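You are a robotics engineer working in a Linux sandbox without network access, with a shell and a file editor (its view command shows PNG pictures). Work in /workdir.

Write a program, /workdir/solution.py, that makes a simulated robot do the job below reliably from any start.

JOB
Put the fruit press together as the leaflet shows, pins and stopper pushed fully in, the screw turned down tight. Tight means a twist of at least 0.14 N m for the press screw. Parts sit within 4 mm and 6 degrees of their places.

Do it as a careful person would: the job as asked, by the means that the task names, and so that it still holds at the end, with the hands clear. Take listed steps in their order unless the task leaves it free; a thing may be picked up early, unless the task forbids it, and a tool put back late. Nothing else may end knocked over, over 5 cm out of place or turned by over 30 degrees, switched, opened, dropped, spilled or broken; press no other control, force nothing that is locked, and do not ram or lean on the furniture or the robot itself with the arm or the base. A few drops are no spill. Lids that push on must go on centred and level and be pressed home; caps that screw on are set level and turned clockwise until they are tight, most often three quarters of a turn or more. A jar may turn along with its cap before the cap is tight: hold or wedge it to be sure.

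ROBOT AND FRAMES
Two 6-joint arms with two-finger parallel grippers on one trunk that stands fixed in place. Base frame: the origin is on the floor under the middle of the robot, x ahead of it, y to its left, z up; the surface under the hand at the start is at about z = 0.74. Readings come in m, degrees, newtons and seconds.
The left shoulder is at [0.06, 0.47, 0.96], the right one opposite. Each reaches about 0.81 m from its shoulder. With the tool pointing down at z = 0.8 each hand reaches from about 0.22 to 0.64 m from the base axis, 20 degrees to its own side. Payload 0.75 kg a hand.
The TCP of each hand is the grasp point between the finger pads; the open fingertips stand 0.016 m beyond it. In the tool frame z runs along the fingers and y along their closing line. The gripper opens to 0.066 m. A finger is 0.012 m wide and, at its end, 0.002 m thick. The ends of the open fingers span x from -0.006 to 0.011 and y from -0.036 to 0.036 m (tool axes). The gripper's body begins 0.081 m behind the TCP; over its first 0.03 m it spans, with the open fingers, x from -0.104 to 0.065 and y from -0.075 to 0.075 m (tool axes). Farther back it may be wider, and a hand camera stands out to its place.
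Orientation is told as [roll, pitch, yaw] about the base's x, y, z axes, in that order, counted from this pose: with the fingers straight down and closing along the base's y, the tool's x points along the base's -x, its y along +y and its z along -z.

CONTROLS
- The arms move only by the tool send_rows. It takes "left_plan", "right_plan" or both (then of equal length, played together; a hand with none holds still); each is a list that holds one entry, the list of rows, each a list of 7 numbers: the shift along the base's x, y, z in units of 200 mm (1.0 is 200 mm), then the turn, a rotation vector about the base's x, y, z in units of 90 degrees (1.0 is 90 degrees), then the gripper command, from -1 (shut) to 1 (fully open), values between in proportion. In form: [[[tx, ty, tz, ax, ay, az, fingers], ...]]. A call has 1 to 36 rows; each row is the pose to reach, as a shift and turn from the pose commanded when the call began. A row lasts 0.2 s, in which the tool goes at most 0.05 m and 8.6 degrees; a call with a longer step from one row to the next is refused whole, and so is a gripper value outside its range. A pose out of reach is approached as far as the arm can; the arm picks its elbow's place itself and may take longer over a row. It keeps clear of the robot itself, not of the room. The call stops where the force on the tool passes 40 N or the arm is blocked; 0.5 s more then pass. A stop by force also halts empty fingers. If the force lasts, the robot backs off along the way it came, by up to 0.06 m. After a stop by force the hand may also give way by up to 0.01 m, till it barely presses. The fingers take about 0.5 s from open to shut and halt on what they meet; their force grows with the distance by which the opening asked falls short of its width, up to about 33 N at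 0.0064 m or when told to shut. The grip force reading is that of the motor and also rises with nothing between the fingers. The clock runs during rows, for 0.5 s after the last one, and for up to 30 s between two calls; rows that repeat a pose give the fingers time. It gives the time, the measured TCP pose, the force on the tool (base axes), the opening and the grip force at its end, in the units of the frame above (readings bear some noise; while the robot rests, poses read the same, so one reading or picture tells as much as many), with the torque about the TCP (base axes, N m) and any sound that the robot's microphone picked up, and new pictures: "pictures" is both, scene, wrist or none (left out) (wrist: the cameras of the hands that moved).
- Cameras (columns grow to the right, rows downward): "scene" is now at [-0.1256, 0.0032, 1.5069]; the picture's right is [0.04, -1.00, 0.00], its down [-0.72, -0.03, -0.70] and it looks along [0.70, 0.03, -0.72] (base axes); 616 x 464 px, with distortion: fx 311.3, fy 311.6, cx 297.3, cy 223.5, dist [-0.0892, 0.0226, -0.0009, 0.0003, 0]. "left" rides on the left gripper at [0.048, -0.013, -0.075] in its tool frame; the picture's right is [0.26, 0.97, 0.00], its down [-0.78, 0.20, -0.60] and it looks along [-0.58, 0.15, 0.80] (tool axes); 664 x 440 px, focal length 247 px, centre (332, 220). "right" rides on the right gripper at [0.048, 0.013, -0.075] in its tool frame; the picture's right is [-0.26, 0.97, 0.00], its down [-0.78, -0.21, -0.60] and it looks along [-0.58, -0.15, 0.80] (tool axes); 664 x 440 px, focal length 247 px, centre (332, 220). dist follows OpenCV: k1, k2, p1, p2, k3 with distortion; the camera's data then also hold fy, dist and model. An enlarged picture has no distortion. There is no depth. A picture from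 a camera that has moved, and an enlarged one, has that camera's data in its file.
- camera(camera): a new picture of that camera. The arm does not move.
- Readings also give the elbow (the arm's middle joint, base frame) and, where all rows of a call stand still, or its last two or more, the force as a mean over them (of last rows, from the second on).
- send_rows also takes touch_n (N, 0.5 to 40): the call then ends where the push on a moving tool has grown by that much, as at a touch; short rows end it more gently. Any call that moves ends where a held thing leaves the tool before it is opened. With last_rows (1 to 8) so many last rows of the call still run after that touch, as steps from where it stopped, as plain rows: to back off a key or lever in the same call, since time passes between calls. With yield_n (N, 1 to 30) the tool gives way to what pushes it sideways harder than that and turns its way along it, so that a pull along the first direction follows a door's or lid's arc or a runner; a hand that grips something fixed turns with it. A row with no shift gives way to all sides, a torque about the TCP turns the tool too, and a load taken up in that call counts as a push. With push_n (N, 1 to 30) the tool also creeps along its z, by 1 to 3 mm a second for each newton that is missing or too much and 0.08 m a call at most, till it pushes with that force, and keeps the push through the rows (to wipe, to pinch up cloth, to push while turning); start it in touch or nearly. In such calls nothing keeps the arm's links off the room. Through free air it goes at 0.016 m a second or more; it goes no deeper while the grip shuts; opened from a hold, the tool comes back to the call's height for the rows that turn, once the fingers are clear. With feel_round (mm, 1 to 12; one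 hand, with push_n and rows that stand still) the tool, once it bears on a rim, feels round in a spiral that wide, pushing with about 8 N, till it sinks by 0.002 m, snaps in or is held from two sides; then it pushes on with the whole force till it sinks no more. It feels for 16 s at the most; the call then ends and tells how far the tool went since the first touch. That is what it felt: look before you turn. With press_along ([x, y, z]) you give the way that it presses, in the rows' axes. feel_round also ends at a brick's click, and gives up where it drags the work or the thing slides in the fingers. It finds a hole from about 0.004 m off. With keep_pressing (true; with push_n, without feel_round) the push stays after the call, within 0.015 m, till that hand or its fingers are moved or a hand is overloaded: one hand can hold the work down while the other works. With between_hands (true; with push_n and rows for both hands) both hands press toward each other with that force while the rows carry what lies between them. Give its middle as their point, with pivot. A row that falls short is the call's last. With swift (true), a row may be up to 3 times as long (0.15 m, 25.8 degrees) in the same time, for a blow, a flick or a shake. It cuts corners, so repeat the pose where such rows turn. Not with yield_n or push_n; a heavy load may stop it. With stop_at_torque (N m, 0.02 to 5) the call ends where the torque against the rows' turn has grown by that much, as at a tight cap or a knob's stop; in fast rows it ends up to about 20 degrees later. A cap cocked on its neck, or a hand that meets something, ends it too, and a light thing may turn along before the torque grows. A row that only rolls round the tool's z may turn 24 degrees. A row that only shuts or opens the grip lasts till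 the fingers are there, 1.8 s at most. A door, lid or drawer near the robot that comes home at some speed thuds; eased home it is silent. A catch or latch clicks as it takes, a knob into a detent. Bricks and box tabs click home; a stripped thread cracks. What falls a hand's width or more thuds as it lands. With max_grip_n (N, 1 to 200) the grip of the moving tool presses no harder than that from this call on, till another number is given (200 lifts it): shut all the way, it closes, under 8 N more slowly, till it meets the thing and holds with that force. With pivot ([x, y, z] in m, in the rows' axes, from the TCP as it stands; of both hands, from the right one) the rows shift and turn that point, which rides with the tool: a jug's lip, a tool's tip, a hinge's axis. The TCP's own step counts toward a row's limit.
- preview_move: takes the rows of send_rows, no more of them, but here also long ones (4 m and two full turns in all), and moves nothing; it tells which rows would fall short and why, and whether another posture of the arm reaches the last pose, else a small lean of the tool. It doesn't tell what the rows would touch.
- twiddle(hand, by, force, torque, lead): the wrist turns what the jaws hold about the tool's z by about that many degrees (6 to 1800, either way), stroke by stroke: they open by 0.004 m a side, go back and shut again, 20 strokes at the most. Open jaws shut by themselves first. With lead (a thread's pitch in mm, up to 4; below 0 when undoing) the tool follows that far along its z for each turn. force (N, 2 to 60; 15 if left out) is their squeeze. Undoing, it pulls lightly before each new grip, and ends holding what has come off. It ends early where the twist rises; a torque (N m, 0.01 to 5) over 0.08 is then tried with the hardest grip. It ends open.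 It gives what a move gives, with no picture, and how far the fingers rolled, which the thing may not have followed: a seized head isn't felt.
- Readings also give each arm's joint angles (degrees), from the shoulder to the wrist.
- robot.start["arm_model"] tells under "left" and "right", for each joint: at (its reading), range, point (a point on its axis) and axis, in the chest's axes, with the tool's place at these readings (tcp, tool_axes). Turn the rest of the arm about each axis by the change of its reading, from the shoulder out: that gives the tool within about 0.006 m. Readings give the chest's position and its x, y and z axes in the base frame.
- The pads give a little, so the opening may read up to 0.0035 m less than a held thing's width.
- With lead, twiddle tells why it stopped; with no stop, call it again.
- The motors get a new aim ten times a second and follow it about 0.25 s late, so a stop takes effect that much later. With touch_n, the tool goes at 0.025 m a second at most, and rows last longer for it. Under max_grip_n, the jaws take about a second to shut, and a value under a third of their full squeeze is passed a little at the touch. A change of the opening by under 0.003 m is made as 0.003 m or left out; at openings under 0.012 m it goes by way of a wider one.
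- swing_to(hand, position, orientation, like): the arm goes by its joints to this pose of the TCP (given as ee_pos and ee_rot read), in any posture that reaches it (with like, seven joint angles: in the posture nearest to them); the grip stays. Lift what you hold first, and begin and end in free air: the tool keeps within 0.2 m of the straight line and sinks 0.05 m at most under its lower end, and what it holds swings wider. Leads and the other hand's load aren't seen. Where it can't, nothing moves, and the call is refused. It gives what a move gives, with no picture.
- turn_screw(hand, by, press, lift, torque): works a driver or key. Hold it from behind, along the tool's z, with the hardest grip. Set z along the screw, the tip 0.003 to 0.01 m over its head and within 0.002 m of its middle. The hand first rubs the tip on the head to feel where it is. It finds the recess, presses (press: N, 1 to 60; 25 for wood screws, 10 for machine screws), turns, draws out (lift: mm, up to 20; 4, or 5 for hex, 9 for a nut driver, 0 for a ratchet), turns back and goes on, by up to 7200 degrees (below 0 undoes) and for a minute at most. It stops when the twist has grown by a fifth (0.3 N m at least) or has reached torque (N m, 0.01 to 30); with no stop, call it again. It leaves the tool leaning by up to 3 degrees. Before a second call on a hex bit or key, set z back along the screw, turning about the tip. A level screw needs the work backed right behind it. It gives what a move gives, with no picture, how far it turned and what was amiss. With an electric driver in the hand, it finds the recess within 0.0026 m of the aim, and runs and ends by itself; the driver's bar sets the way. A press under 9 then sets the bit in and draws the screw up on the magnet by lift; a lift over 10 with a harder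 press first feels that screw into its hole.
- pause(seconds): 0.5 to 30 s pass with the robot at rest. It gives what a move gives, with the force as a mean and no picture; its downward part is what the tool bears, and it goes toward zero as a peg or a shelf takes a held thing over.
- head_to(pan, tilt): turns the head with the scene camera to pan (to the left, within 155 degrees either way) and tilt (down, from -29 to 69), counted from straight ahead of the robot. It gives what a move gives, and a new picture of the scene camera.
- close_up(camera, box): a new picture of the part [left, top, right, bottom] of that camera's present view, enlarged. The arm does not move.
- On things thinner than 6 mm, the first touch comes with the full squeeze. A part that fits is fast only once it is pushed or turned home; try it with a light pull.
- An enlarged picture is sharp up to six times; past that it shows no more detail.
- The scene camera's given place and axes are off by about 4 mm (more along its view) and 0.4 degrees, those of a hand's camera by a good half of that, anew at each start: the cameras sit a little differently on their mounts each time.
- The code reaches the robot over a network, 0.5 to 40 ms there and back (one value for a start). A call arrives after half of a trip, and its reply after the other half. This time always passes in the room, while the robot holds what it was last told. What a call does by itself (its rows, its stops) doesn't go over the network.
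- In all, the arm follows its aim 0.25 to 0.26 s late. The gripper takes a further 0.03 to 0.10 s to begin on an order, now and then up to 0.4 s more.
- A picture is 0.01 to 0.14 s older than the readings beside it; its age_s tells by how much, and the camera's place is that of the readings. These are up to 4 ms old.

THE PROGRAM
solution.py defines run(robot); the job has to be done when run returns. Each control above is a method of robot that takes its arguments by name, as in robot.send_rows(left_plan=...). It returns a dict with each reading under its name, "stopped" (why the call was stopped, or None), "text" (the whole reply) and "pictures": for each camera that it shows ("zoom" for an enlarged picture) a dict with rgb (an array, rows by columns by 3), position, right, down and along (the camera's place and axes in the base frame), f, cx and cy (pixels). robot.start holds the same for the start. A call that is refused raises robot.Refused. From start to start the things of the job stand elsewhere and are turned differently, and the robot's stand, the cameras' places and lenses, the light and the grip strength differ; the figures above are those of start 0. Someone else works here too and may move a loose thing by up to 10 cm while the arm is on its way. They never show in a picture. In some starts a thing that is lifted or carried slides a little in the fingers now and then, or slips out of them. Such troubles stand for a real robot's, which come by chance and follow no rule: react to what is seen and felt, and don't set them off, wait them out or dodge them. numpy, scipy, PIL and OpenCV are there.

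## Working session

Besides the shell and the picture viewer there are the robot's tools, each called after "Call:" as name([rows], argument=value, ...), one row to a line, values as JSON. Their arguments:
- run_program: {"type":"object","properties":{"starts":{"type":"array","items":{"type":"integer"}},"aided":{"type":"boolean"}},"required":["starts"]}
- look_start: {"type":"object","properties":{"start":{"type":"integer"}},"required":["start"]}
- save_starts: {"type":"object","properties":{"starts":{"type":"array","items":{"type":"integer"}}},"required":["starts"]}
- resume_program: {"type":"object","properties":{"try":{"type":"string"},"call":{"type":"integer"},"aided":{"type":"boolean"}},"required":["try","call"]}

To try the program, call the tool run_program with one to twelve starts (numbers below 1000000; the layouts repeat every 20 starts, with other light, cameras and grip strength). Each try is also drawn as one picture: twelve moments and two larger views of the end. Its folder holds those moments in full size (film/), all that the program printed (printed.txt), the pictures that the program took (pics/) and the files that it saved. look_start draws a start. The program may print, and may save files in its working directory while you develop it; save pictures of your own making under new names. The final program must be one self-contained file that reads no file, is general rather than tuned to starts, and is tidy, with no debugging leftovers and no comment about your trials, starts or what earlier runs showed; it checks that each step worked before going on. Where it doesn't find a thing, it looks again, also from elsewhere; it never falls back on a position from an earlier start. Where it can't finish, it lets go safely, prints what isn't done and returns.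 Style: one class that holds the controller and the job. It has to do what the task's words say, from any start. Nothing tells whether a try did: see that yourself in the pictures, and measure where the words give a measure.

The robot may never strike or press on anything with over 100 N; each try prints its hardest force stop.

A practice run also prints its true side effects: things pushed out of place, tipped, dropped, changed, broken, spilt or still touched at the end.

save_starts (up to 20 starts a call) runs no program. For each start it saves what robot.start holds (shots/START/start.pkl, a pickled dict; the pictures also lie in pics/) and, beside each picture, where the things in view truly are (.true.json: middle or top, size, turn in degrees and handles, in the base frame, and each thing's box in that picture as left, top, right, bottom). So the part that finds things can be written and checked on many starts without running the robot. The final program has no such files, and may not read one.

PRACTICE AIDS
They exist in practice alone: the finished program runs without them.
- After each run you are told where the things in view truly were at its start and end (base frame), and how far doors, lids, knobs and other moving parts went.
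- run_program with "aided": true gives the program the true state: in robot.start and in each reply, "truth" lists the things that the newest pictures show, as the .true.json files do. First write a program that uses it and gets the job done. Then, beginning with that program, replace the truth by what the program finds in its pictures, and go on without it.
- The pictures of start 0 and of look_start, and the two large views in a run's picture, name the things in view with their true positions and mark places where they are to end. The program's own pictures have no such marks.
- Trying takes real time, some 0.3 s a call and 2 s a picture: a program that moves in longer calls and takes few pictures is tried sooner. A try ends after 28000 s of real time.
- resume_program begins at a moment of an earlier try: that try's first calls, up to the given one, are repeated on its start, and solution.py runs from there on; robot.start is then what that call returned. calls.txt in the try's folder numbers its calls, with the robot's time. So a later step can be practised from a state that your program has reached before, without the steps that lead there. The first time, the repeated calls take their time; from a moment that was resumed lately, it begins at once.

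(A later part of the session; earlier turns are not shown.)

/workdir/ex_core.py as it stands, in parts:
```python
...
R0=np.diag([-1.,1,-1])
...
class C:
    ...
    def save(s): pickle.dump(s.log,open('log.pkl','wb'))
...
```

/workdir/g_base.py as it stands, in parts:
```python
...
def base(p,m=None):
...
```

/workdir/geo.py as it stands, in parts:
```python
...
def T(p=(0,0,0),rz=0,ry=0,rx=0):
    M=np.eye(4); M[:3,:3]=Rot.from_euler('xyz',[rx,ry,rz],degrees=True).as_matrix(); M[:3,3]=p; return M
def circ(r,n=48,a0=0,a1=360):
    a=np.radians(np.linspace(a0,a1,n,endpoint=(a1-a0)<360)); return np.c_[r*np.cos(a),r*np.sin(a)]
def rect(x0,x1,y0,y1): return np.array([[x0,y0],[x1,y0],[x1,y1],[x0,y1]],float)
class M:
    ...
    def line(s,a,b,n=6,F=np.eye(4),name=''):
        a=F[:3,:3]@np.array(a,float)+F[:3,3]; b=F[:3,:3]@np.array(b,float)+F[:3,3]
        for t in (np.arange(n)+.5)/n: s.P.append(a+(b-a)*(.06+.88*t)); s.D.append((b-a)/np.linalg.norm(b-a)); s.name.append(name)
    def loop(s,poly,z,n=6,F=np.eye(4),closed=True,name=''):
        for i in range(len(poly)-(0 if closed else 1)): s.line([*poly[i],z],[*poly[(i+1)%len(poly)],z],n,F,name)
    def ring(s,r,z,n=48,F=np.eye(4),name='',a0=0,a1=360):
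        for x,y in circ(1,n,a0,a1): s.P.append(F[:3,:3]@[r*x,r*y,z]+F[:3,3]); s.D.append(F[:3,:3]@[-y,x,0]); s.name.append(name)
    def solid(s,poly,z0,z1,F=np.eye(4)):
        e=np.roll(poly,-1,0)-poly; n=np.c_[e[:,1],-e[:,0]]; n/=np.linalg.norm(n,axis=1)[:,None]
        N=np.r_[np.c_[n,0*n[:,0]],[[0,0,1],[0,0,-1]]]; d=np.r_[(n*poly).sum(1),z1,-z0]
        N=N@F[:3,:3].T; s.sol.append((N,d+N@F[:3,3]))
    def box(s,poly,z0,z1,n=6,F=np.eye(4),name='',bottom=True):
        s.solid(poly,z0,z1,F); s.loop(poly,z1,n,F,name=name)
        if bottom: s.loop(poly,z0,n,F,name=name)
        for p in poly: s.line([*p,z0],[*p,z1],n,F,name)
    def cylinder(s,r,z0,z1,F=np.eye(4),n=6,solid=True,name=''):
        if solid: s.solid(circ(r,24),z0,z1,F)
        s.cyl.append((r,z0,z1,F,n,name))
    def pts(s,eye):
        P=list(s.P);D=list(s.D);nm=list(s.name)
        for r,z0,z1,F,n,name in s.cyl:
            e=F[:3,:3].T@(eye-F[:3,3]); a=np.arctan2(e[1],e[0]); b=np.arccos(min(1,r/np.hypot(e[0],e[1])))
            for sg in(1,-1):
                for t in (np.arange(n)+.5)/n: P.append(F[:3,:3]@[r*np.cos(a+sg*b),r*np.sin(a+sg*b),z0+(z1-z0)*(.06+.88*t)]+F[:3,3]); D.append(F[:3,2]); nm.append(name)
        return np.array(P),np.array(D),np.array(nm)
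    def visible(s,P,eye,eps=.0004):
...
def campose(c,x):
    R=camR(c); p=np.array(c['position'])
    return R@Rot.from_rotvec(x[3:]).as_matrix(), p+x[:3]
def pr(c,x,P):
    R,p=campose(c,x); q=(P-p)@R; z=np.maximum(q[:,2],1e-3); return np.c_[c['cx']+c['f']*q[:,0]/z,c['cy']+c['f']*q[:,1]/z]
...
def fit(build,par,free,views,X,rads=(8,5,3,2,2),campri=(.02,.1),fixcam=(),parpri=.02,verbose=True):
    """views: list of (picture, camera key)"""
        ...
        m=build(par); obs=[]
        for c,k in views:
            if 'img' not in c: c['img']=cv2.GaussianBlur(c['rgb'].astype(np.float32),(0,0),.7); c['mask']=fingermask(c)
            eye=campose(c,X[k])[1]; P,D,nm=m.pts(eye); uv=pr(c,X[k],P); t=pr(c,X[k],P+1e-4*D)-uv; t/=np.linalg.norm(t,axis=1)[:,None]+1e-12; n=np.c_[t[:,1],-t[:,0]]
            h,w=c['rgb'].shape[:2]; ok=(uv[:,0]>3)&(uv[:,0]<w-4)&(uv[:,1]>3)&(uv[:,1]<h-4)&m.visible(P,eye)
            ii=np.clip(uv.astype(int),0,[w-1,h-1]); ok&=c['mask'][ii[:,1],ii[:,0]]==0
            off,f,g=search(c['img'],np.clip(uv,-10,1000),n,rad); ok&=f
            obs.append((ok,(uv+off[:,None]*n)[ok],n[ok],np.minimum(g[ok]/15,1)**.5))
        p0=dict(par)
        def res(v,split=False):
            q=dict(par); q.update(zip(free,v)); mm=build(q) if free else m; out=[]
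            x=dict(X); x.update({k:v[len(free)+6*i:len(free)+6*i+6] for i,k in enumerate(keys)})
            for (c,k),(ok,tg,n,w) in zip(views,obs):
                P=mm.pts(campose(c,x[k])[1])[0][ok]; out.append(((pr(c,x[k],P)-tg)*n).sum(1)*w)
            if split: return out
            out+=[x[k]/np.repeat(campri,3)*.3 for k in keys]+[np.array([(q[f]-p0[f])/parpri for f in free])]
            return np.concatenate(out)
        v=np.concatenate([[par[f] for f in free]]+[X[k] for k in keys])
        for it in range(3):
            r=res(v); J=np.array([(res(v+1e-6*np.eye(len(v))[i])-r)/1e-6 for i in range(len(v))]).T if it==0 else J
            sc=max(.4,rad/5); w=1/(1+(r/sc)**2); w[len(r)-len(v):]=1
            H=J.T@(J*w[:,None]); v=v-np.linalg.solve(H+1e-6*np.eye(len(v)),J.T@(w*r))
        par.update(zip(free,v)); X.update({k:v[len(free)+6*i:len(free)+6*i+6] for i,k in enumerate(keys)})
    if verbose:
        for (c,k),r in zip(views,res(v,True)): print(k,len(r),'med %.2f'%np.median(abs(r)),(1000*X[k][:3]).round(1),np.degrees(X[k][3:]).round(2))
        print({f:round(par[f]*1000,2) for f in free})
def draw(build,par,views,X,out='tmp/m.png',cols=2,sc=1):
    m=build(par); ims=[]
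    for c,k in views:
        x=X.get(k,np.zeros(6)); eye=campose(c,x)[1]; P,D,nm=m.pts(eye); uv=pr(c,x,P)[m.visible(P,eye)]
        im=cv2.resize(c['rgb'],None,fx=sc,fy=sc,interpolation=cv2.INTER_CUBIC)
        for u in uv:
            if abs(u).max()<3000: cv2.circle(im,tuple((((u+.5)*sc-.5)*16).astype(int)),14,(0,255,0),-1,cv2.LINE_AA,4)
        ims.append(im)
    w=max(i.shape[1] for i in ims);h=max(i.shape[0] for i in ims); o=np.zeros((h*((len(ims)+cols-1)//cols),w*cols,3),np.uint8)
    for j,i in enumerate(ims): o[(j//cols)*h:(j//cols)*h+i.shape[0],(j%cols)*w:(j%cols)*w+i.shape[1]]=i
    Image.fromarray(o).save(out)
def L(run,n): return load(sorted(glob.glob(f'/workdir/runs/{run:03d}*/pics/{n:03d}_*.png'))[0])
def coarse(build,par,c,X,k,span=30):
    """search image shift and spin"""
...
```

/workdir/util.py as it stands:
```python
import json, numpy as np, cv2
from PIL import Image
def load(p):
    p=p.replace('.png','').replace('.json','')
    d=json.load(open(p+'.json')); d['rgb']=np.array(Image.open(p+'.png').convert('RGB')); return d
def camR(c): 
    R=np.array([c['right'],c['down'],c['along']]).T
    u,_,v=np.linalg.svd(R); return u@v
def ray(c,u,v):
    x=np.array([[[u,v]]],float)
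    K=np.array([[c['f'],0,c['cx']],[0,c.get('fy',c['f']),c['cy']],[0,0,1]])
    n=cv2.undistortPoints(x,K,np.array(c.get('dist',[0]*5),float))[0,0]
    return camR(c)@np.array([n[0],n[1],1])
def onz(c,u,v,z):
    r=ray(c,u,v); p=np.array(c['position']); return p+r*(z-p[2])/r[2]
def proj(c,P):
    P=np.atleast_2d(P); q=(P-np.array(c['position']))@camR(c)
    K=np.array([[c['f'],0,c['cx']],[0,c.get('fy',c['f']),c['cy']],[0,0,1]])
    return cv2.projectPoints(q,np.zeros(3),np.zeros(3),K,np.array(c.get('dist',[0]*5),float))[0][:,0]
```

View /workdir/tmp/m.png

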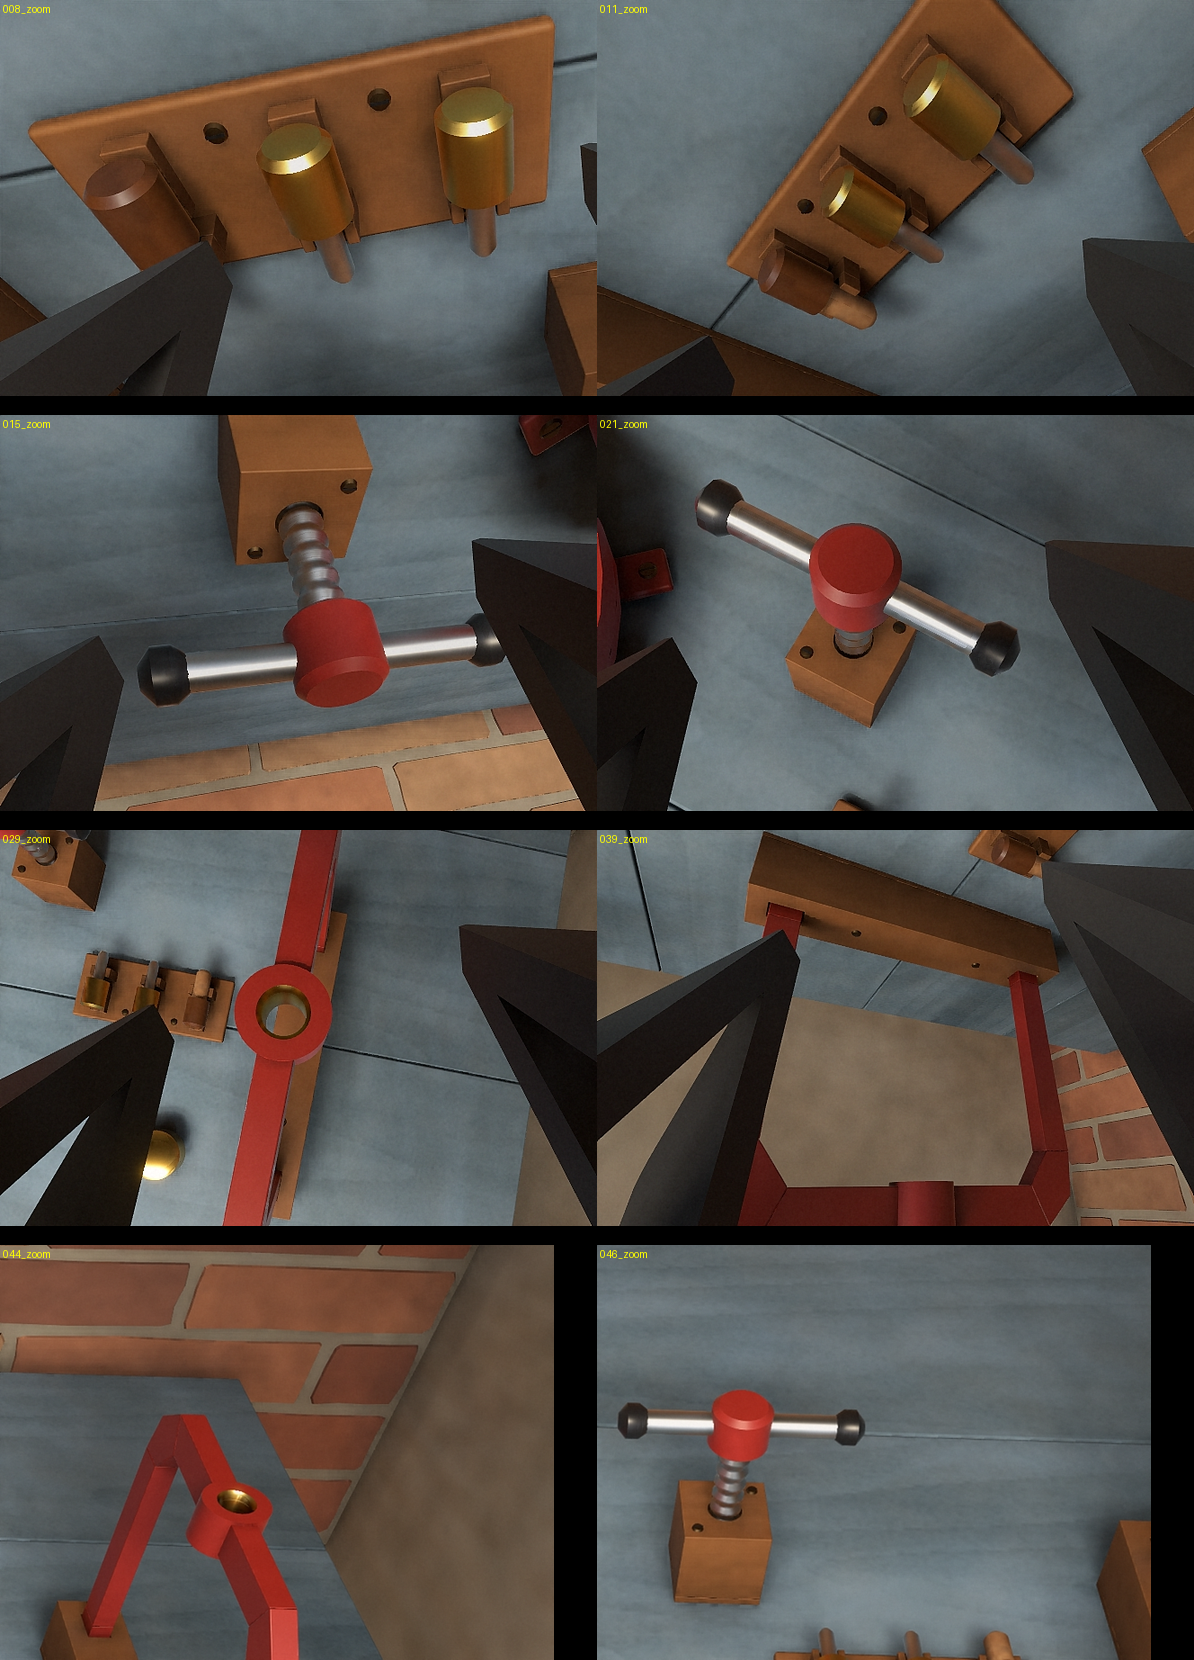

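```bash
cd /workdir; cat > g3.py <<'EOF'
from g_base import *
def dsec(a,w,R):
    ang=np.degrees(np.arcsin(w/R)); return np.r_[[[a,w],[a,-w]],circ(R,7,-ang,ang)[:-1]][[1,2,3,4,5,6,7,0]][[0,1,2,3,4,5,6,7]]
def stave(p,m,F):
    for w,R,z0,z1 in((p['sw'],p['sR'],0,p['sz']),(p['sw2'],p['sR2'],p['sz'],p['sh'])):
        a=.054; ang=np.degrees(np.arcsin(w/R)); arc=circ(R,7,-ang,ang); poly=np.r_[[[a,-w]],arc,[[a,w]]]; m.solid(poly,z0,z1,F)
        for q in poly[[0,1,-2,-1]]: m.line([*q,max(z0,.018)],[*q,z1],6 if z0==0 else 3,F)
        m.loop(poly[[-2,-1,0,1]],z1,3,F,closed=False); m.loop(arc,z1,1,F,closed=False)
def pin(p,m,F,k):
    m.cylinder(p[k+'r'],.002,p[k+'l'],F,4); m.cylinder(p[k+'s'],p[k+'l'],.046,F,4); m.ring(p[k+'r'],p[k+'l'],16,F); m.ring(p[k+'r']-p['pc'],0,12,F); m.ring(p[k+'r'],p['pc'],12,F)
def world(p):
    m=base(p)
    F=T([p['kx'],p['ky'],.74]); m.box(rect(-p['khx'],p['khx'],-p['khy'],p['khy']),0,p['kz'],10,F,bottom=False)
    for x in(.6,.66):
        for y in(.441,.377,.313,.249): stave(p,m,T([x-.061+p['sdx'],y,.744]))
    F=T([.36,-.065,.74]); m.cylinder(p['pR'],0,p['pz'],F,2); m.ring(p['pR'],p['pz'],40,F); m.cylinder(p['pr'],p['pz'],.132,F,8); m.ring(p['pr'],.135-p['pch'],12,F); m.ring(p['pr']-p['pch'],.135,12,F)
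    F=T([.468,-.287,.74]); m.cylinder(p['cR'],0,.02,F,3); m.ring(p['cR'],.02,24,F); m.ring(p['cR'],0,24,F)
    for k,c,h in(('w',[.382,.277,.74],.026),('n',[.384,.468,.74],.016)):
        F=T(c); m.ring(p[k+'Ro'],h,48,F); m.ring(p[k+'Ri'],h,48,F)
    F=T([.565,-.385,.74]); m.box(rect(-p['thx'],p['thx'],-p['thy'],p['thy']),0,p['tz'],8,F,bottom=False)
    G=F@T([0,0,.004],rx=90); t=p['yt']
    for s in(1,-1):
        leg=rect(s*p['ys']-p['yw'],s*p['ys']+p['yw'],p['tz'],p['yz1']); m.solid(leg,-t,t,G)
        for u in(-t,t):
            for x in(-1,1): m.line([s*p['ys']+x*p['yw'],p['tz']+.005,u],[s*p['ys']+x*p['yw'],p['yz1']-.008,u],8,G)
            for z in(p['yb0'],p['yb1']): m.line([s*.02,z,u],[s*.07,z,u],6,G)
            m.line([s*(p['ys']+p['yw']),p['yco'],u],[s*p['yxo'],p['yb1'],u],4,G); m.line([s*(p['ys']-p['yw']),p['yci'],u],[s*p['yxi'],p['yb0'],u],4,G)
    m.solid(rect(-.08,.08,p['yb0'],p['yb1']),-t,t,G)
    G=F@T([0,0,.004]); m.cylinder(p['yR'],p['yn0'],p['yn1'],G,4); m.ring(p['yR'],p['yn1'],24,G); m.ring(p['yR'],p['yn0'],24,G); m.ring(p['yr'],p['yn1'],16,G)
    F=T([p['cx'],p['cy'],.74]); m.box(rect(-p['chx'],p['chx'],-p['chy'],p['chy']),0,p['cz'],8,F,bottom=False)
    for y,k in((-.213,'P'),(-.255,'P'),(-.297,'S')): pin(p,m,T([.577+p['pdx'],y,.761],ry=90),k)
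    F=T([p['bx'],p['by'],.74]); m.box(rect(-p['bh'],p['bh'],-p['bh'],p['bh']),0,p['bz'],6,F,bottom=False)
    m.cylinder(p['hR'],p['h0'],p['h1']-p['hc'],F,4); m.ring(p['hR'],p['h0'],20,F); m.ring(p['hR'],p['h1']-p['hc'],20,F); m.ring(p['hR']-p['hc'],p['h1'],20,F); m.cylinder(p['tr'],p['bz'],p['h0'],F,10)
    for s in(1,-1):
        G=F@T([0,0,p['hb']],rx=90*s); m.cylinder(p['br'],p['hR'],p['bl'],G,8); m.ring(p['br'],p['bl'],8,G); m.cylinder(p['kr'],p['kl']-.001,p['kl']+.001,G,1)
    return m
if __name__=='__main__':
    par,X=pickle.load(open('tmp/base1.pkl','rb'))
    par.update(x=.585,y=.05,fz=.006,fr=.15)
    for k in('zr','zp','zs','zh','zo'): par[k]+=.008
    for k in X: X[k][:3]+=[-.01,0,.008]
    par.update(kx=.63,ky=.345,khx=.047,khy=.13,kz=.018,sdx=0,sw=.0195,sR=.068,sz=.087,sw2=.019,sR2=.0635,sh=.115,pR=.052,pz=.014,pr=.016,pch=.002,cR=.02,wRo=.0725,wRi=.0695,nRo=.068,nRi=.065,
      thx=.125,thy=.02,tz=.036,yt=.007,yw=.01,yz1=.19,yb0=.198,yb1=.22,yco=.195,yxo=.083,yci=.185,yxi=.075,yR=.018,yn0=.194,yn1=.224,yr=.01,cx=.592,cy=-.255,chx=.025,chy=.064,cz=.004,
      Pr=.009,Pl=.024,Ps=.0038,Sr=.009,Sl=.024,Ss=.007,pc=.002,pdx=0,bx=.69,by=-.165,bh=.022,bz=.05,hR=.015,h0=.092,h1=.12,hc=.003,tr=.007,hb=.105,br=.0055,bl=.05,kr=.009,kl=.057)
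    views=[(L(3,n),'s') for n in(3,4,5,6,8,11)]+[(L(6,n),'s') for n in(44,45,46,47,48,49)]
    views+=[(L(3,n),f'a{n}') for n in(13,16,18,21,23,26,29,32,34,37,39)]
    for n in(36,40,45,49,61,65,70): views+=[(L(4,n),f'b{n}'),(L(4,n+1),f'b{n}')]
    for n in(4,7,10,14,20,23,28,35,38): views+=[(L(6,n),f'c{n}'),(L(6,n+1),f'c{n}')]
    for c,k in views:
        if c['rgb'].shape[1]==664 and c['f']<250 and (k not in X or k in('a34','a39')):
            left=k[0]=='b' or (k[0]=='a' and int(k[1:])<28)
            X[k]=np.r_[.002,.004,-.002,np.radians([.3,1.3,-1.9])] if left else np.r_[0,0,0,np.radians([0,0,3])]
            coarse(world,par,c,X,k)
    fit(world,par,[],views,X,rads=(8,6,4),campri=(.004,.1))
    pickle.dump((par,X,[({a:b for a,b in c.items() if a not in('img','mask')},k) for c,k in views]),open('tmp/w0.pkl','wb'))
    draw(world,par,[views[i] for i in(1,2,8,9,11,6)],X,cols=3,sc=.85)
EOF
time python3 g3.py | sed 's/  */ /g'
```

```text
s 575 med 0.23 [-0.1 -2.1 -1.9] [ 0.25 0.11 -0.36]
s 224 med 0.50 [-0.1 -2.1 -1.9] [ 0.25 0.11 -0.36]
s 259 med 0.46 [-0.1 -2.1 -1.9] [ 0.25 0.11 -0.36]
s 129 med 0.42 [-0.1 -2.1 -1.9] [ 0.25 0.11 -0.36]
s 40 med 0.54 [-0.1 -2.1 -1.9] [ 0.25 0.11 -0.36]
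s 19 med 2.94 [-0.1 -2.1 -1.9] [ 0.25 0.11 -0.36]
s 64 med 0.50 [-0.1 -2.1 -1.9] [ 0.25 0.11 -0.36]
s 72 med 1.17 [-0.1 -2.1 -1.9] [ 0.25 0.11 -0.36]
s 57 med 2.04 [-0.1 -2.1 -1.9] [ 0.25 0.11 -0.36]
s 88 med 1.12 [-0.1 -2.1 -1.9] [ 0.25 0.11 -0.36]
s 3 med 0.51 [-0.1 -2.1 -1.9] [ 0.25 0.11 -0.36]
s 391 med 0.54 [-0.1 -2.1 -1.9] [ 0.25 0.11 -0.36]
a13 605 med 0.27 [ 2.6 3.5 -2.6] [-0.16 0.2 -2.45]
a16 835 med 0.24 [ 2.8 4.4 -1.8] [ 0.01 1.64 -1.95]
a18 406 med 0.21 [ 2.1 4. -6. ] [-0.88 0.83 -1.76]
a21 461 med 0.24 [ 1.5 3.7 -0.2] [ 1.26 1.44 -1.48]
a23 549 med 0.32 [ 0.5 3.5 -4. ] [-0.44 2. -1.5 ]
a26 575 med 0.34 [ 0.2 3. -0.8] [ 1.09 1.62 -1.31]
a29 464 med 0.77 [ 5.4 -1.3 -4.3] [ 1.26 -2.02 2.97]
a32 365 med 0.77 [ 8. -4.9 -9. ] [-2.04 2.93 5.73]
a34 585 med 0.92 [ 4.9 -1.4 -2.6] [-2.24 0.83 3.19]
a37 171 med 0.39 [10.5 2.1 1.1] [ 3.79 -3.63 2.92]
a39 572 med 1.01 [ 4.2 -0.5 -6.3] [-2.98 2.3 4.07]
b36 714 med 0.48 [ 0.9 4. -2.5] [ 0.16 1.97 -1.74]
b36 237 med 0.68 [ 0.9 4. -2.5] [ 0.16 1.97 -1.74]
b40 632 med 0.37 [1. 3.1 0.1] [ 1.43 1.53 -0.69]
b40 316 med 0.37 [1. 3.1 0.1] [ 1.43 1.53 -0.69]
b45 245 med 0.57 [ 1.5 3.1 -1.9] [ 0.56 0.78 -2.45]
b45 200 med 0.73 [ 1.5 3.1 -1.9] [ 0.56 0.78 -2.45]
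b49 1262 med 0.46 [ 1.1 1.3 -4.2] [-1.89 0.98 -0.97]
b49 255 med 0.96 [ 1.1 1.3 -4.2] [-1.89 0.98 -0.97]
b61 762 med 0.39 [ 4.1 4.3 -1.7] [-0.06 1.78 -1.83]
b61 204 med 0.31 [ 4.1 4.3 -1.7] [-0.06 1.78 -1.83]
b65 399 med 0.32 [ 2.7 3.5 -2. ] [ 0.48 0.72 -2.34]
b65 214 med 0.26 [ 2.7 3.5 -2. ] [ 0.48 0.72 -2.34]
b70 639 med 0.29 [ 2.3 3. -3.2] [ 0.43 0.49 -2.31]
b70 120 med 0.32 [ 2.3 3. -3.2] [ 0.43 0.49 -2.31]
c4 316 med 0.86 [ 0.2 -3.9 -2.5] [ 1.3 -0.58 2.33]
c4 142 med 0.92 [ 0.2 -3.9 -2.5] [ 1.3 -0.58 2.33]
c7 271 med 0.64 [ 5.9 0.5 -5.4] [ 0.51 -3.7 3.53]
c7 143 med 0.77 [ 5.9 0.5 -5.4] [ 0.51 -3.7 3.53]
c10 295 med 0.81 [ 5. -4.9 -4. ] [-3.49 -5.71 7.13]
c10 121 med 0.90 [ 5. -4.9 -4. ] [-3.49 -5.71 7.13]
c14 257 med 0.99 [14. 1.3 2.2] [ 3.12 -2.55 2.85]
c14 59 med 0.82 [14. 1.3 2.2] [ 3.12 -2.55 2.85]
c20 563 med 1.01 [ 2.5 -2.1 7.9] [-2.53 3.07 3.11]
c20 91 med 0.92 [ 2.5 -2.1 7.9] [-2.53 3.07 3.11]
c23 465 med 0.85 [ 5. -2.9 -5.9] [-2.69 1. 4.46]
c23 190 med 0.76 [ 5. -2.9 -5.9] [-2.69 1. 4.46]
c28 611 med 1.02 [ 0. -1.4 5.1] [-2.92 -1.22 3.66]
c28 263 med 0.74 [ 0. -1.4 5.1] [-2.92 -1.22 3.66]
c35 291 med 1.27 [11.8 -6. -3. ] [ 1.42 -4.9 0.05]
c35 138 med 0.74 [11.8 -6. -3. ] [ 1.42 -4.9 0.05]
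c38 330 med 0.83 [ 6.9 -14.5 0.8] [ 1.58 -4.49 2.54]
c38 108 med 0.97 [ 6.9 -14.5 0.8] [ 1.58 -4.49 2.54]
{}
real	2m22.515s
user	2m21.879s
sys	0m1.185s
```

View /workdir/tmp/m.png

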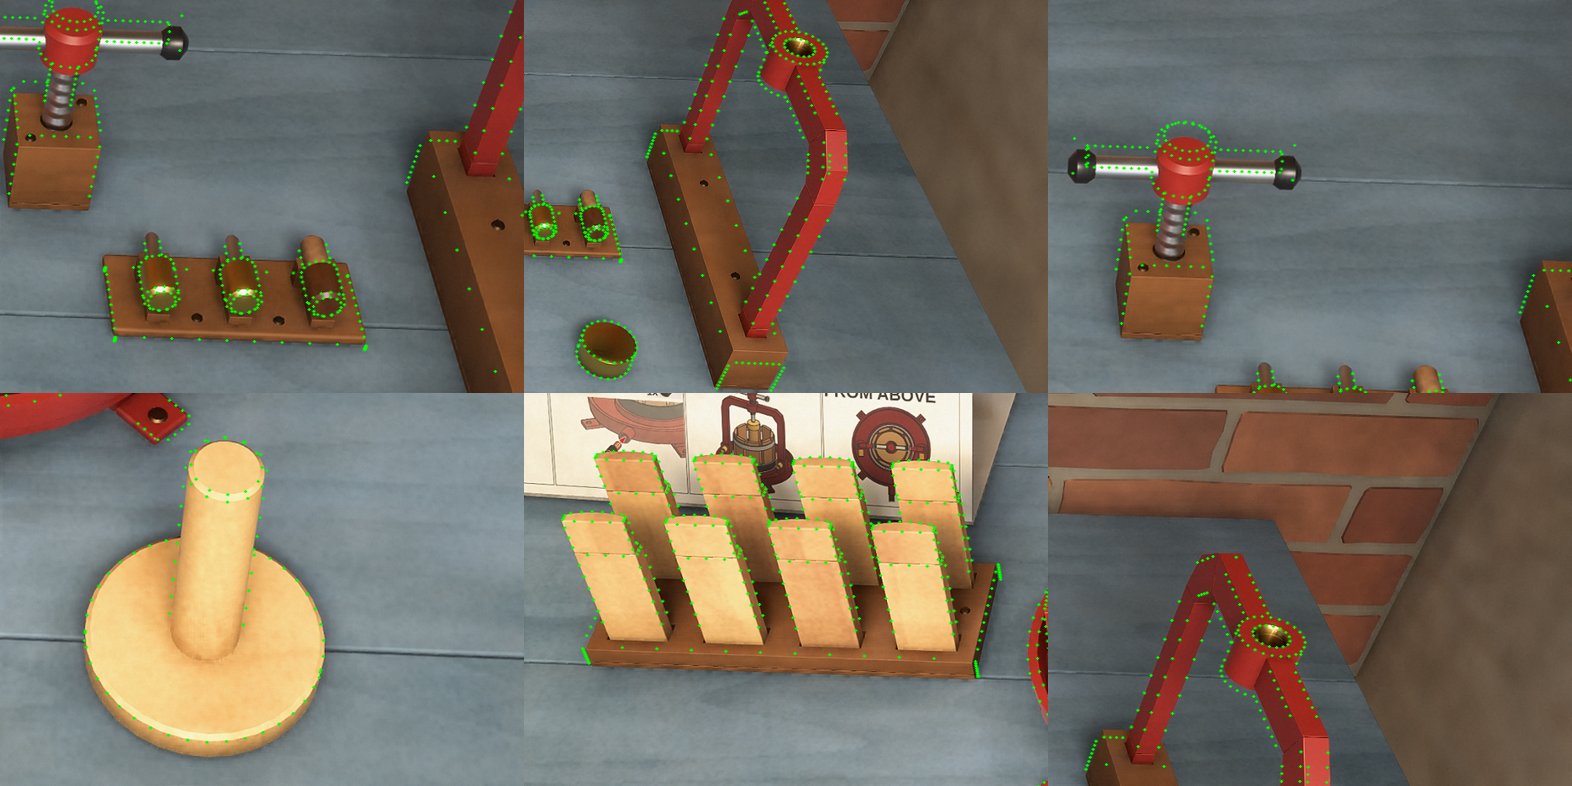

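```bash
cd /workdir; python3 - <<'EOF'
s=open('geo.py').read()
a=s.index("        p0=dict(par)\n"); b=s.index("    if verbose:")
s=s[:a]+'''        nf=len(free); n=nf+6*len(keys)
        def rs(mm,x,PP=None):
            return [((pr(c,x[k],mm.pts(campose(c,X[k])[1])[0][ok] if PP is None else PP[i])-tg)*nn).sum(1)*w for i,((c,k),(ok,tg,nn,w)) in enumerate(zip(views,obs))]
        PP=[m.pts(campose(c,X[k])[1])[0][o[0]] for (c,k),o in zip(views,obs)]
        r0=rs(m,X,PP); r=np.concatenate(r0); J=np.zeros((len(r),n)); ix=np.cumsum([0]+[len(a) for a in r0])
        for i,f in enumerate(free):
            q=dict(par); q[f]+=1e-6; J[:,i]=(np.concatenate(rs(build(q),X))-r)/1e-6
        for a in range(6):
            d=(np.concatenate(rs(m,{k:x+1e-6*np.eye(6)[a] for k,x in X.items()},PP))-r)/1e-6
            for i,(c,k) in enumerate(views):
                if k in keys: J[ix[i]:ix[i+1],nf+6*keys.index(k)+a]=d[ix[i]:ix[i+1]]
        W=np.r_[np.full(nf,1/parpri),np.tile(.3/np.repeat(campri,3),len(keys))]**2
        v0=np.concatenate([np.zeros(nf)]+[X[k] for k in keys]); dv=np.zeros(n)
        for it in range(8):
            sc=max(.4,rad/2/(1+it*.5)); w=1/(1+((r+J@dv)/sc)**2)
            dv=-np.linalg.solve(J.T@(J*w[:,None])+np.diag(W),J.T@(w*r)+W*v0)
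        for i,f in enumerate(free): par[f]+=dv[i]
        for i,k in enumerate(keys): X[k]=X[k]+dv[nf+6*i:nf+6*i+6]
        rr=np.split(r+J@dv,ix[1:-1])
'''+'''    if verbose:
        for k in dict.fromkeys(k for _,k in views): print(k,[round(float(np.median(abs(r))),2) for (c,kk),r in zip(views,rr) if kk==k],(1000*X[k][:3]).round(1),np.degrees(X[k][3:]).round(1))
        print(' '.join(f'{f}={par[f]*1000:.2f}' for f in free))
'''+s[s.index("def draw("):]
s=s.replace('''        P=list(s.P);D=list(s.D);nm=list(s.name)
''','''        if not hasattr(s,'A'): s.A=np.array(s.P).reshape(-1,3),np.array(s.D).reshape(-1,3)
        P=[s.A[0]];D=[s.A[1]]
''').replace('''                for t in (np.arange(n)+.5)/n: P.append(F[:3,:3]@[r*np.cos(a+sg*b),r*np.sin(a+sg*b),z0+(z1-z0)*(.06+.88*t)]+F[:3,3]); D.append(F[:3,2]); nm.append(name)
        return np.array(P),np.array(D),np.array(nm)''','''                t=z0+(z1-z0)*(.06+.88*(np.arange(n)+.5)/n)
                P.append(F[:3,0]*r*np.cos(a+sg*b)+F[:3,1]*r*np.sin(a+sg*b)+F[:3,3]+t[:,None]*F[:3,2]); D.append(np.broadcast_to(F[:3,2],(n,3)))
        return np.concatenate(P),np.concatenate(D),None''')
open('geo.py','w').write(s)
EOF
cat > g4.py <<'EOF'
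from g3 import *
par,X,views=pickle.load(open('tmp/w0.pkl','rb'))
par.update(bx=.69,bz=.044,h0=.084,h1=.109,hb=.096,bl=.054,kl=.062,tz=.044,thx=.124,thy=.022,pr=.0145,yt=.0065,yn0=.198,yb0=.202,yb1=.222,chx=.024,chy=.063,khy=.128,khx=.046)
free=[k for k in par if k not in('sh','yaw')]
fit(world,par,[],[v for v in views if v[1]=='s'],X,rads=(3,),campri=(.004,.1),verbose=False)
for c,k in views:
    if c['f']<250 and (k[0]=='c' or k in('a29','a32','a34','a37','a39')):
        X[k]=np.r_[.004,-.002,-.003,np.radians([0,0,3])]; coarse(world,par,c,X,k)
fit(world,par,free,views,X,rads=(7,6,5,4,4,3,3,2,2),campri=(.004,.1),parpri=.003)
pickle.dump((par,X,[({a:b for a,b in c.items() if a not in('img','mask')},k) for c,k in views]),open('tmp/w1.pkl','wb'))
V={(k,c['f']>250):(c,k) for c,k in views}
draw(world,par,[views[1],views[2],V['c7',True],V['c14',True],V['c28',True],V['c38',True],V['b40',True],V['c35',True],V['a16',False]],X,cols=3,sc=.8)
EOF
time python3 g4.py | sed 's/  */ /g'
```

```text
s [0.18, 0.22, 0.22, 0.35, 0.46, 0.49, 0.12, 0.24, 0.13, 0.16, 0.35, 0.18] [ 1.5 -1.5 -0.5] [ 0.1 0.1 -0.4]
a13 [0.14] [ 2.9 3.1 -2.4] [-0.1 0.3 -2.4]
a16 [0.14] [ 2.8 4.3 -2.3] [ 0.1 1.7 -2. ]
a18 [0.16] [ 3.9 4.5 -4.9] [-1.4 0.9 -1.8]
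a21 [0.17] [ 1.6 3.5 -0.2] [ 1.2 1.5 -1.6]
a23 [0.15] [ 0.4 3.7 -4.2] [-0.4 2.1 -1.5]
a26 [0.17] [ 0.7 3.2 -1.1] [ 1.1 1.7 -1.3]
a29 [0.21] [10.2 -0.7 0.4] [ 4. -2.4 2.9]
a32 [0.56] [11.4 -6.8 -9. ] [-2.9 2.1 5.6]
a34 [0.59] [ 7.9 -6.4 -7.5] [-2.6 -1. 3.6]
a37 [0.2] [11.7 1. 0.2] [ 3.8 -3.4 2.8]
a39 [0.51] [10.4 -4. -7.9] [-3.7 0.7 4.2]
b36 [0.22, 0.26] [ 1. 3.9 -2.5] [ 0.2 1.9 -1.7]
b40 [0.27, 0.26] [0.7 3.1 0.6] [ 1.5 1.4 -0.7]
b45 [0.3, 0.26] [ 1.3 3.4 -2.8] [ 0.3 0.6 -2.5]
b49 [0.25, 0.45] [ 0.7 1.9 -4.1] [-1.9 1. -1. ]
b61 [0.24, 0.35] [ 4. 4.3 -2. ] [ 0. 1.8 -1.8]
b65 [0.25, 0.28] [ 3.1 3.4 -2. ] [ 0.5 0.7 -2.3]
b70 [0.17, 0.34] [ 2.9 2.9 -2.4] [ 0.6 0.5 -2.2]
c4 [0.56, 0.53] [ 0.1 -3.7 -4.6] [ 1.2 -0.6 1.7]
c7 [0.48, 0.4] [ 6.1 -3.6 -5.6] [ 3.7 -2.5 4.6]
c10 [0.54, 0.51] [ 7. -13. 0.8] [-0.9 -5.2 8.1]
c14 [0.21, 0.3] [10.1 0.6 -0.6] [ 3.5 -3. 4.1]
c20 [0.2, 0.33] [ 19.1 -16.4 -10.5] [-3.6 -3.5 4. ]
c23 [0.29, 0.28] [ 16.8 -16.9 -11. ] [-3.5 -3.7 3.8]
c28 [0.48, 0.41] [ 5.8 -5.5 -2.4] [-3.1 -2.4 3.2]
c35 [0.2, 0.18] [14. -9.3 -1.1] [ 1.8 -5.3 0.4]
c38 [0.21, 0.27] [ 15.1 -10.5 -0.5] [ 1.1 -5.6 0.5]
x=585.11 y=50.05 Ro=126.69 Ri=120.58 zr=44.16 Rp=76.86 zp=36.12 a=53.21 w=20.14 Rs=68.49 ys=98.01 hx=12.52 hy=14.91 ix=7.67 iy=10.79 zs=74.04 rh=4.57 zh=60.44 zo=32.22 ro=10.38 ri=7.60 xo=152.95 fw=11.64 fr=146.05 fz=5.18 kx=630.03 ky=345.08 khx=47.81 khy=127.90 kz=15.56 sdx=0.53 sw=19.40 sR=67.38 sz=87.82 sw2=19.29 sR2=62.46 pR=52.13 pz=16.09 pr=14.96 pch=2.01 cR=19.53 wRo=72.25 wRi=72.25 nRo=67.85 nRi=64.91 thx=121.73 thy=19.88 tz=45.79 yt=6.93 yw=9.70 yz1=190.00 yb0=200.63 yb1=222.22 yco=202.11 yxo=82.18 yci=180.75 yxi=72.24 yR=18.01 yn0=198.69 yn1=224.58 yr=10.03 cx=591.73 cy=-255.00 chx=21.05 chy=64.65 cz=5.11 Pr=8.92 Pl=23.12 Ps=3.84 Sr=9.03 Sl=22.99 Ss=5.93 pc=2.03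 pdx=0.22 bx=685.28 by=-165.02 bh=21.83 bz=46.06 hR=14.96 h0=87.45 h1=114.02 hc=3.01 tr=7.60 hb=99.63 br=3.39 bl=55.85 kr=6.28 kl=62.00
real	2m28.903s
user	2m31.469s
sys	0m1.778s
```

View /workdir/tmp/m.png

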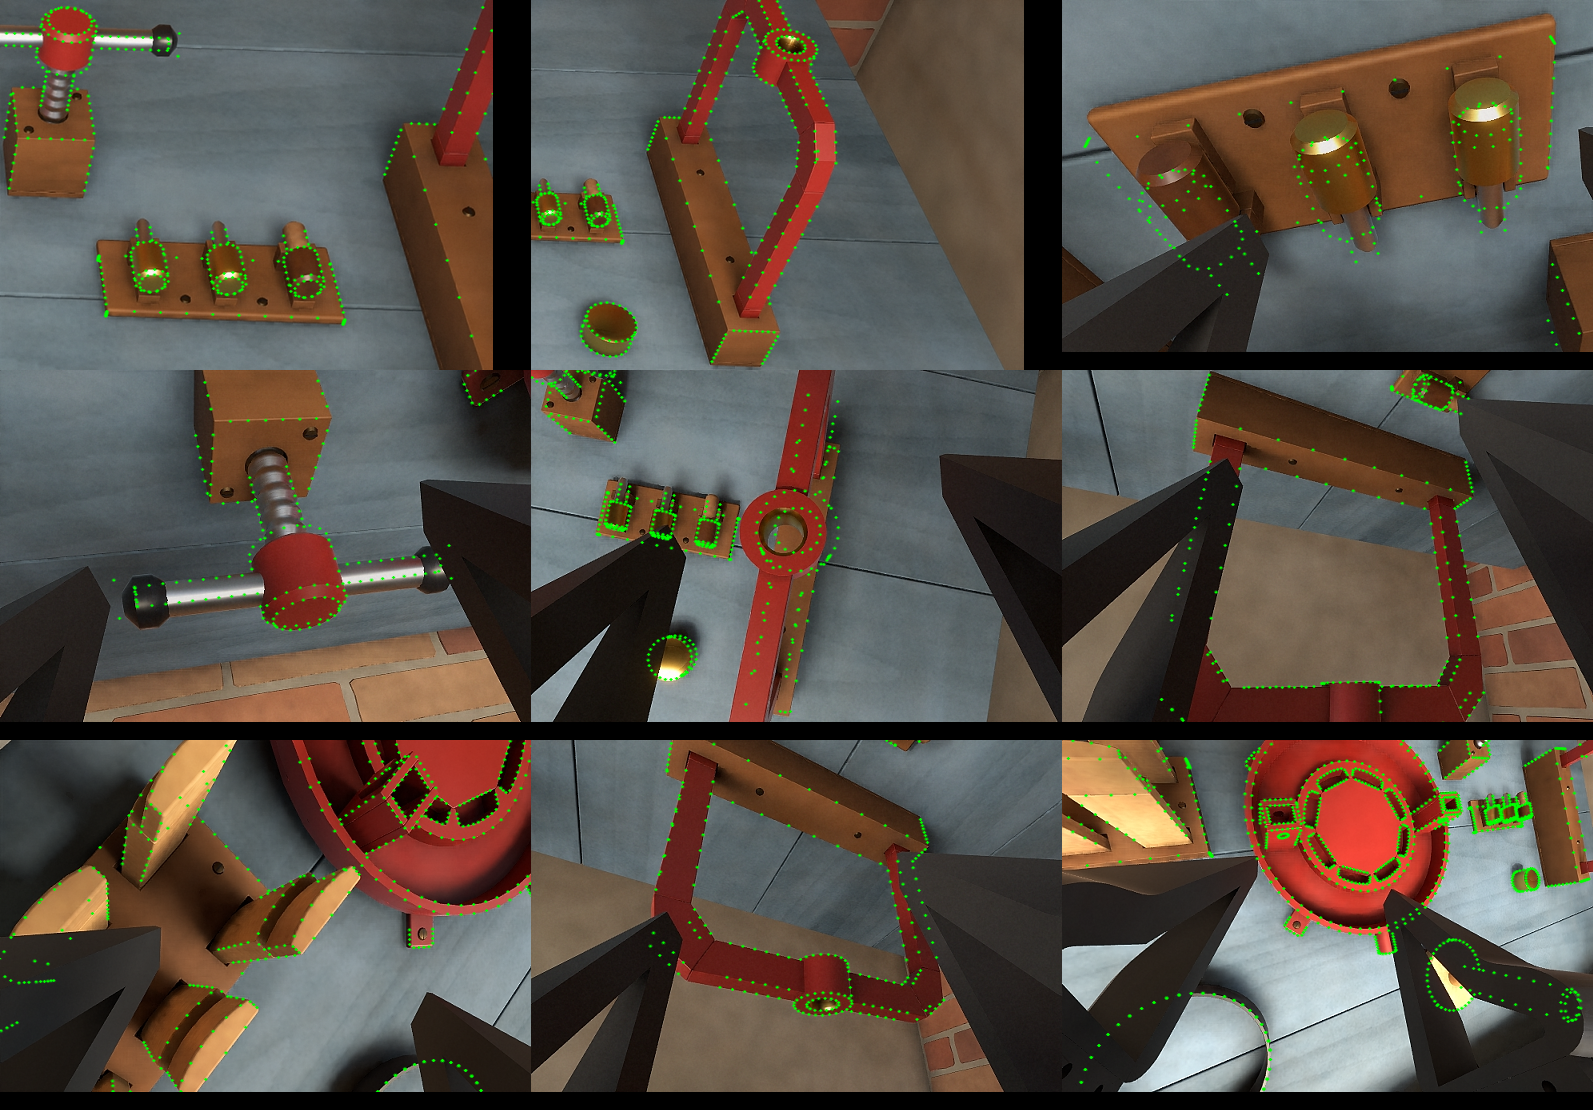

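```bash
cd /workdir
cat > f1.py <<'EOF'
from geo import *
from ex_core import rot,R0
import pickle
cam=dict(position=[.048,-.013,-.075],right=[.257,.966,0],down=[-.775,.206,-.597],along=[-.577,.154,.802],f=246.6,cx=332,cy=220)
def ony(u,v,y):
    r=ray(cam,u,v); p=np.array(cam['position']); return ((p+r*(y-p[1])/r[1])*1000).round(1)
for n,u,v,y in [('Rtip a',412,186,.033),('Rtip b',402,205,.033),('R far',442,440,.033),('R inner',525,410,.033),('Ltip a',244,146,-.033),('Ltip b',244,168,-.033),('L far',100,425,-.033),('L near',20,340,-.033)]: print(n,ony(u,v,y))
ims=[]
for n in(8,24,19):
    c=L(4,n); im=c['rgb'].copy(); im=(255*(im/255)**.55).astype(np.uint8); ims.append(im)
z=L(4,13)['rgb'][120:380,150:480]; z=cv2.resize((255*(z/255)**.6).astype(np.uint8),(664,440*1),interpolation=cv2.INTER_CUBIC)
Image.fromarray(np.vstack([np.hstack(ims[:2]),np.hstack([ims[2],z])])).save('tmp/m.png')
for tag,r,c in pickle.load(open('runs/004_start0/log.pkl','rb'))[:26]:
    if 'left_gripper_width' in r: print(tag,r['left_gripper_width'],end='; ')
EOF
python3 f1.py
```

```text
Rtip a [ 7.5 33.  17.7]
Rtip b [-2.6 33.  17.8]
R far [-21.   33.  -58.9]
R inner [  6.1  33.  -60.3]
Ltip a [ 13.5 -33.    2.6]
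Ltip b [  4.9 -33.    4.1]
L far [ -2.1 -33.  -64.5]
L near [ 21.6 -33.  -64.4]
move 0.0659; swing 0.0659; move 0.0659; move 0.0659; swing 0.0659; move 0.0659; move 0.0; swing 0.0; move 0.0; move 0.013; move 0.026; move 0.04; move 0.0531; move 0.0659; 
```

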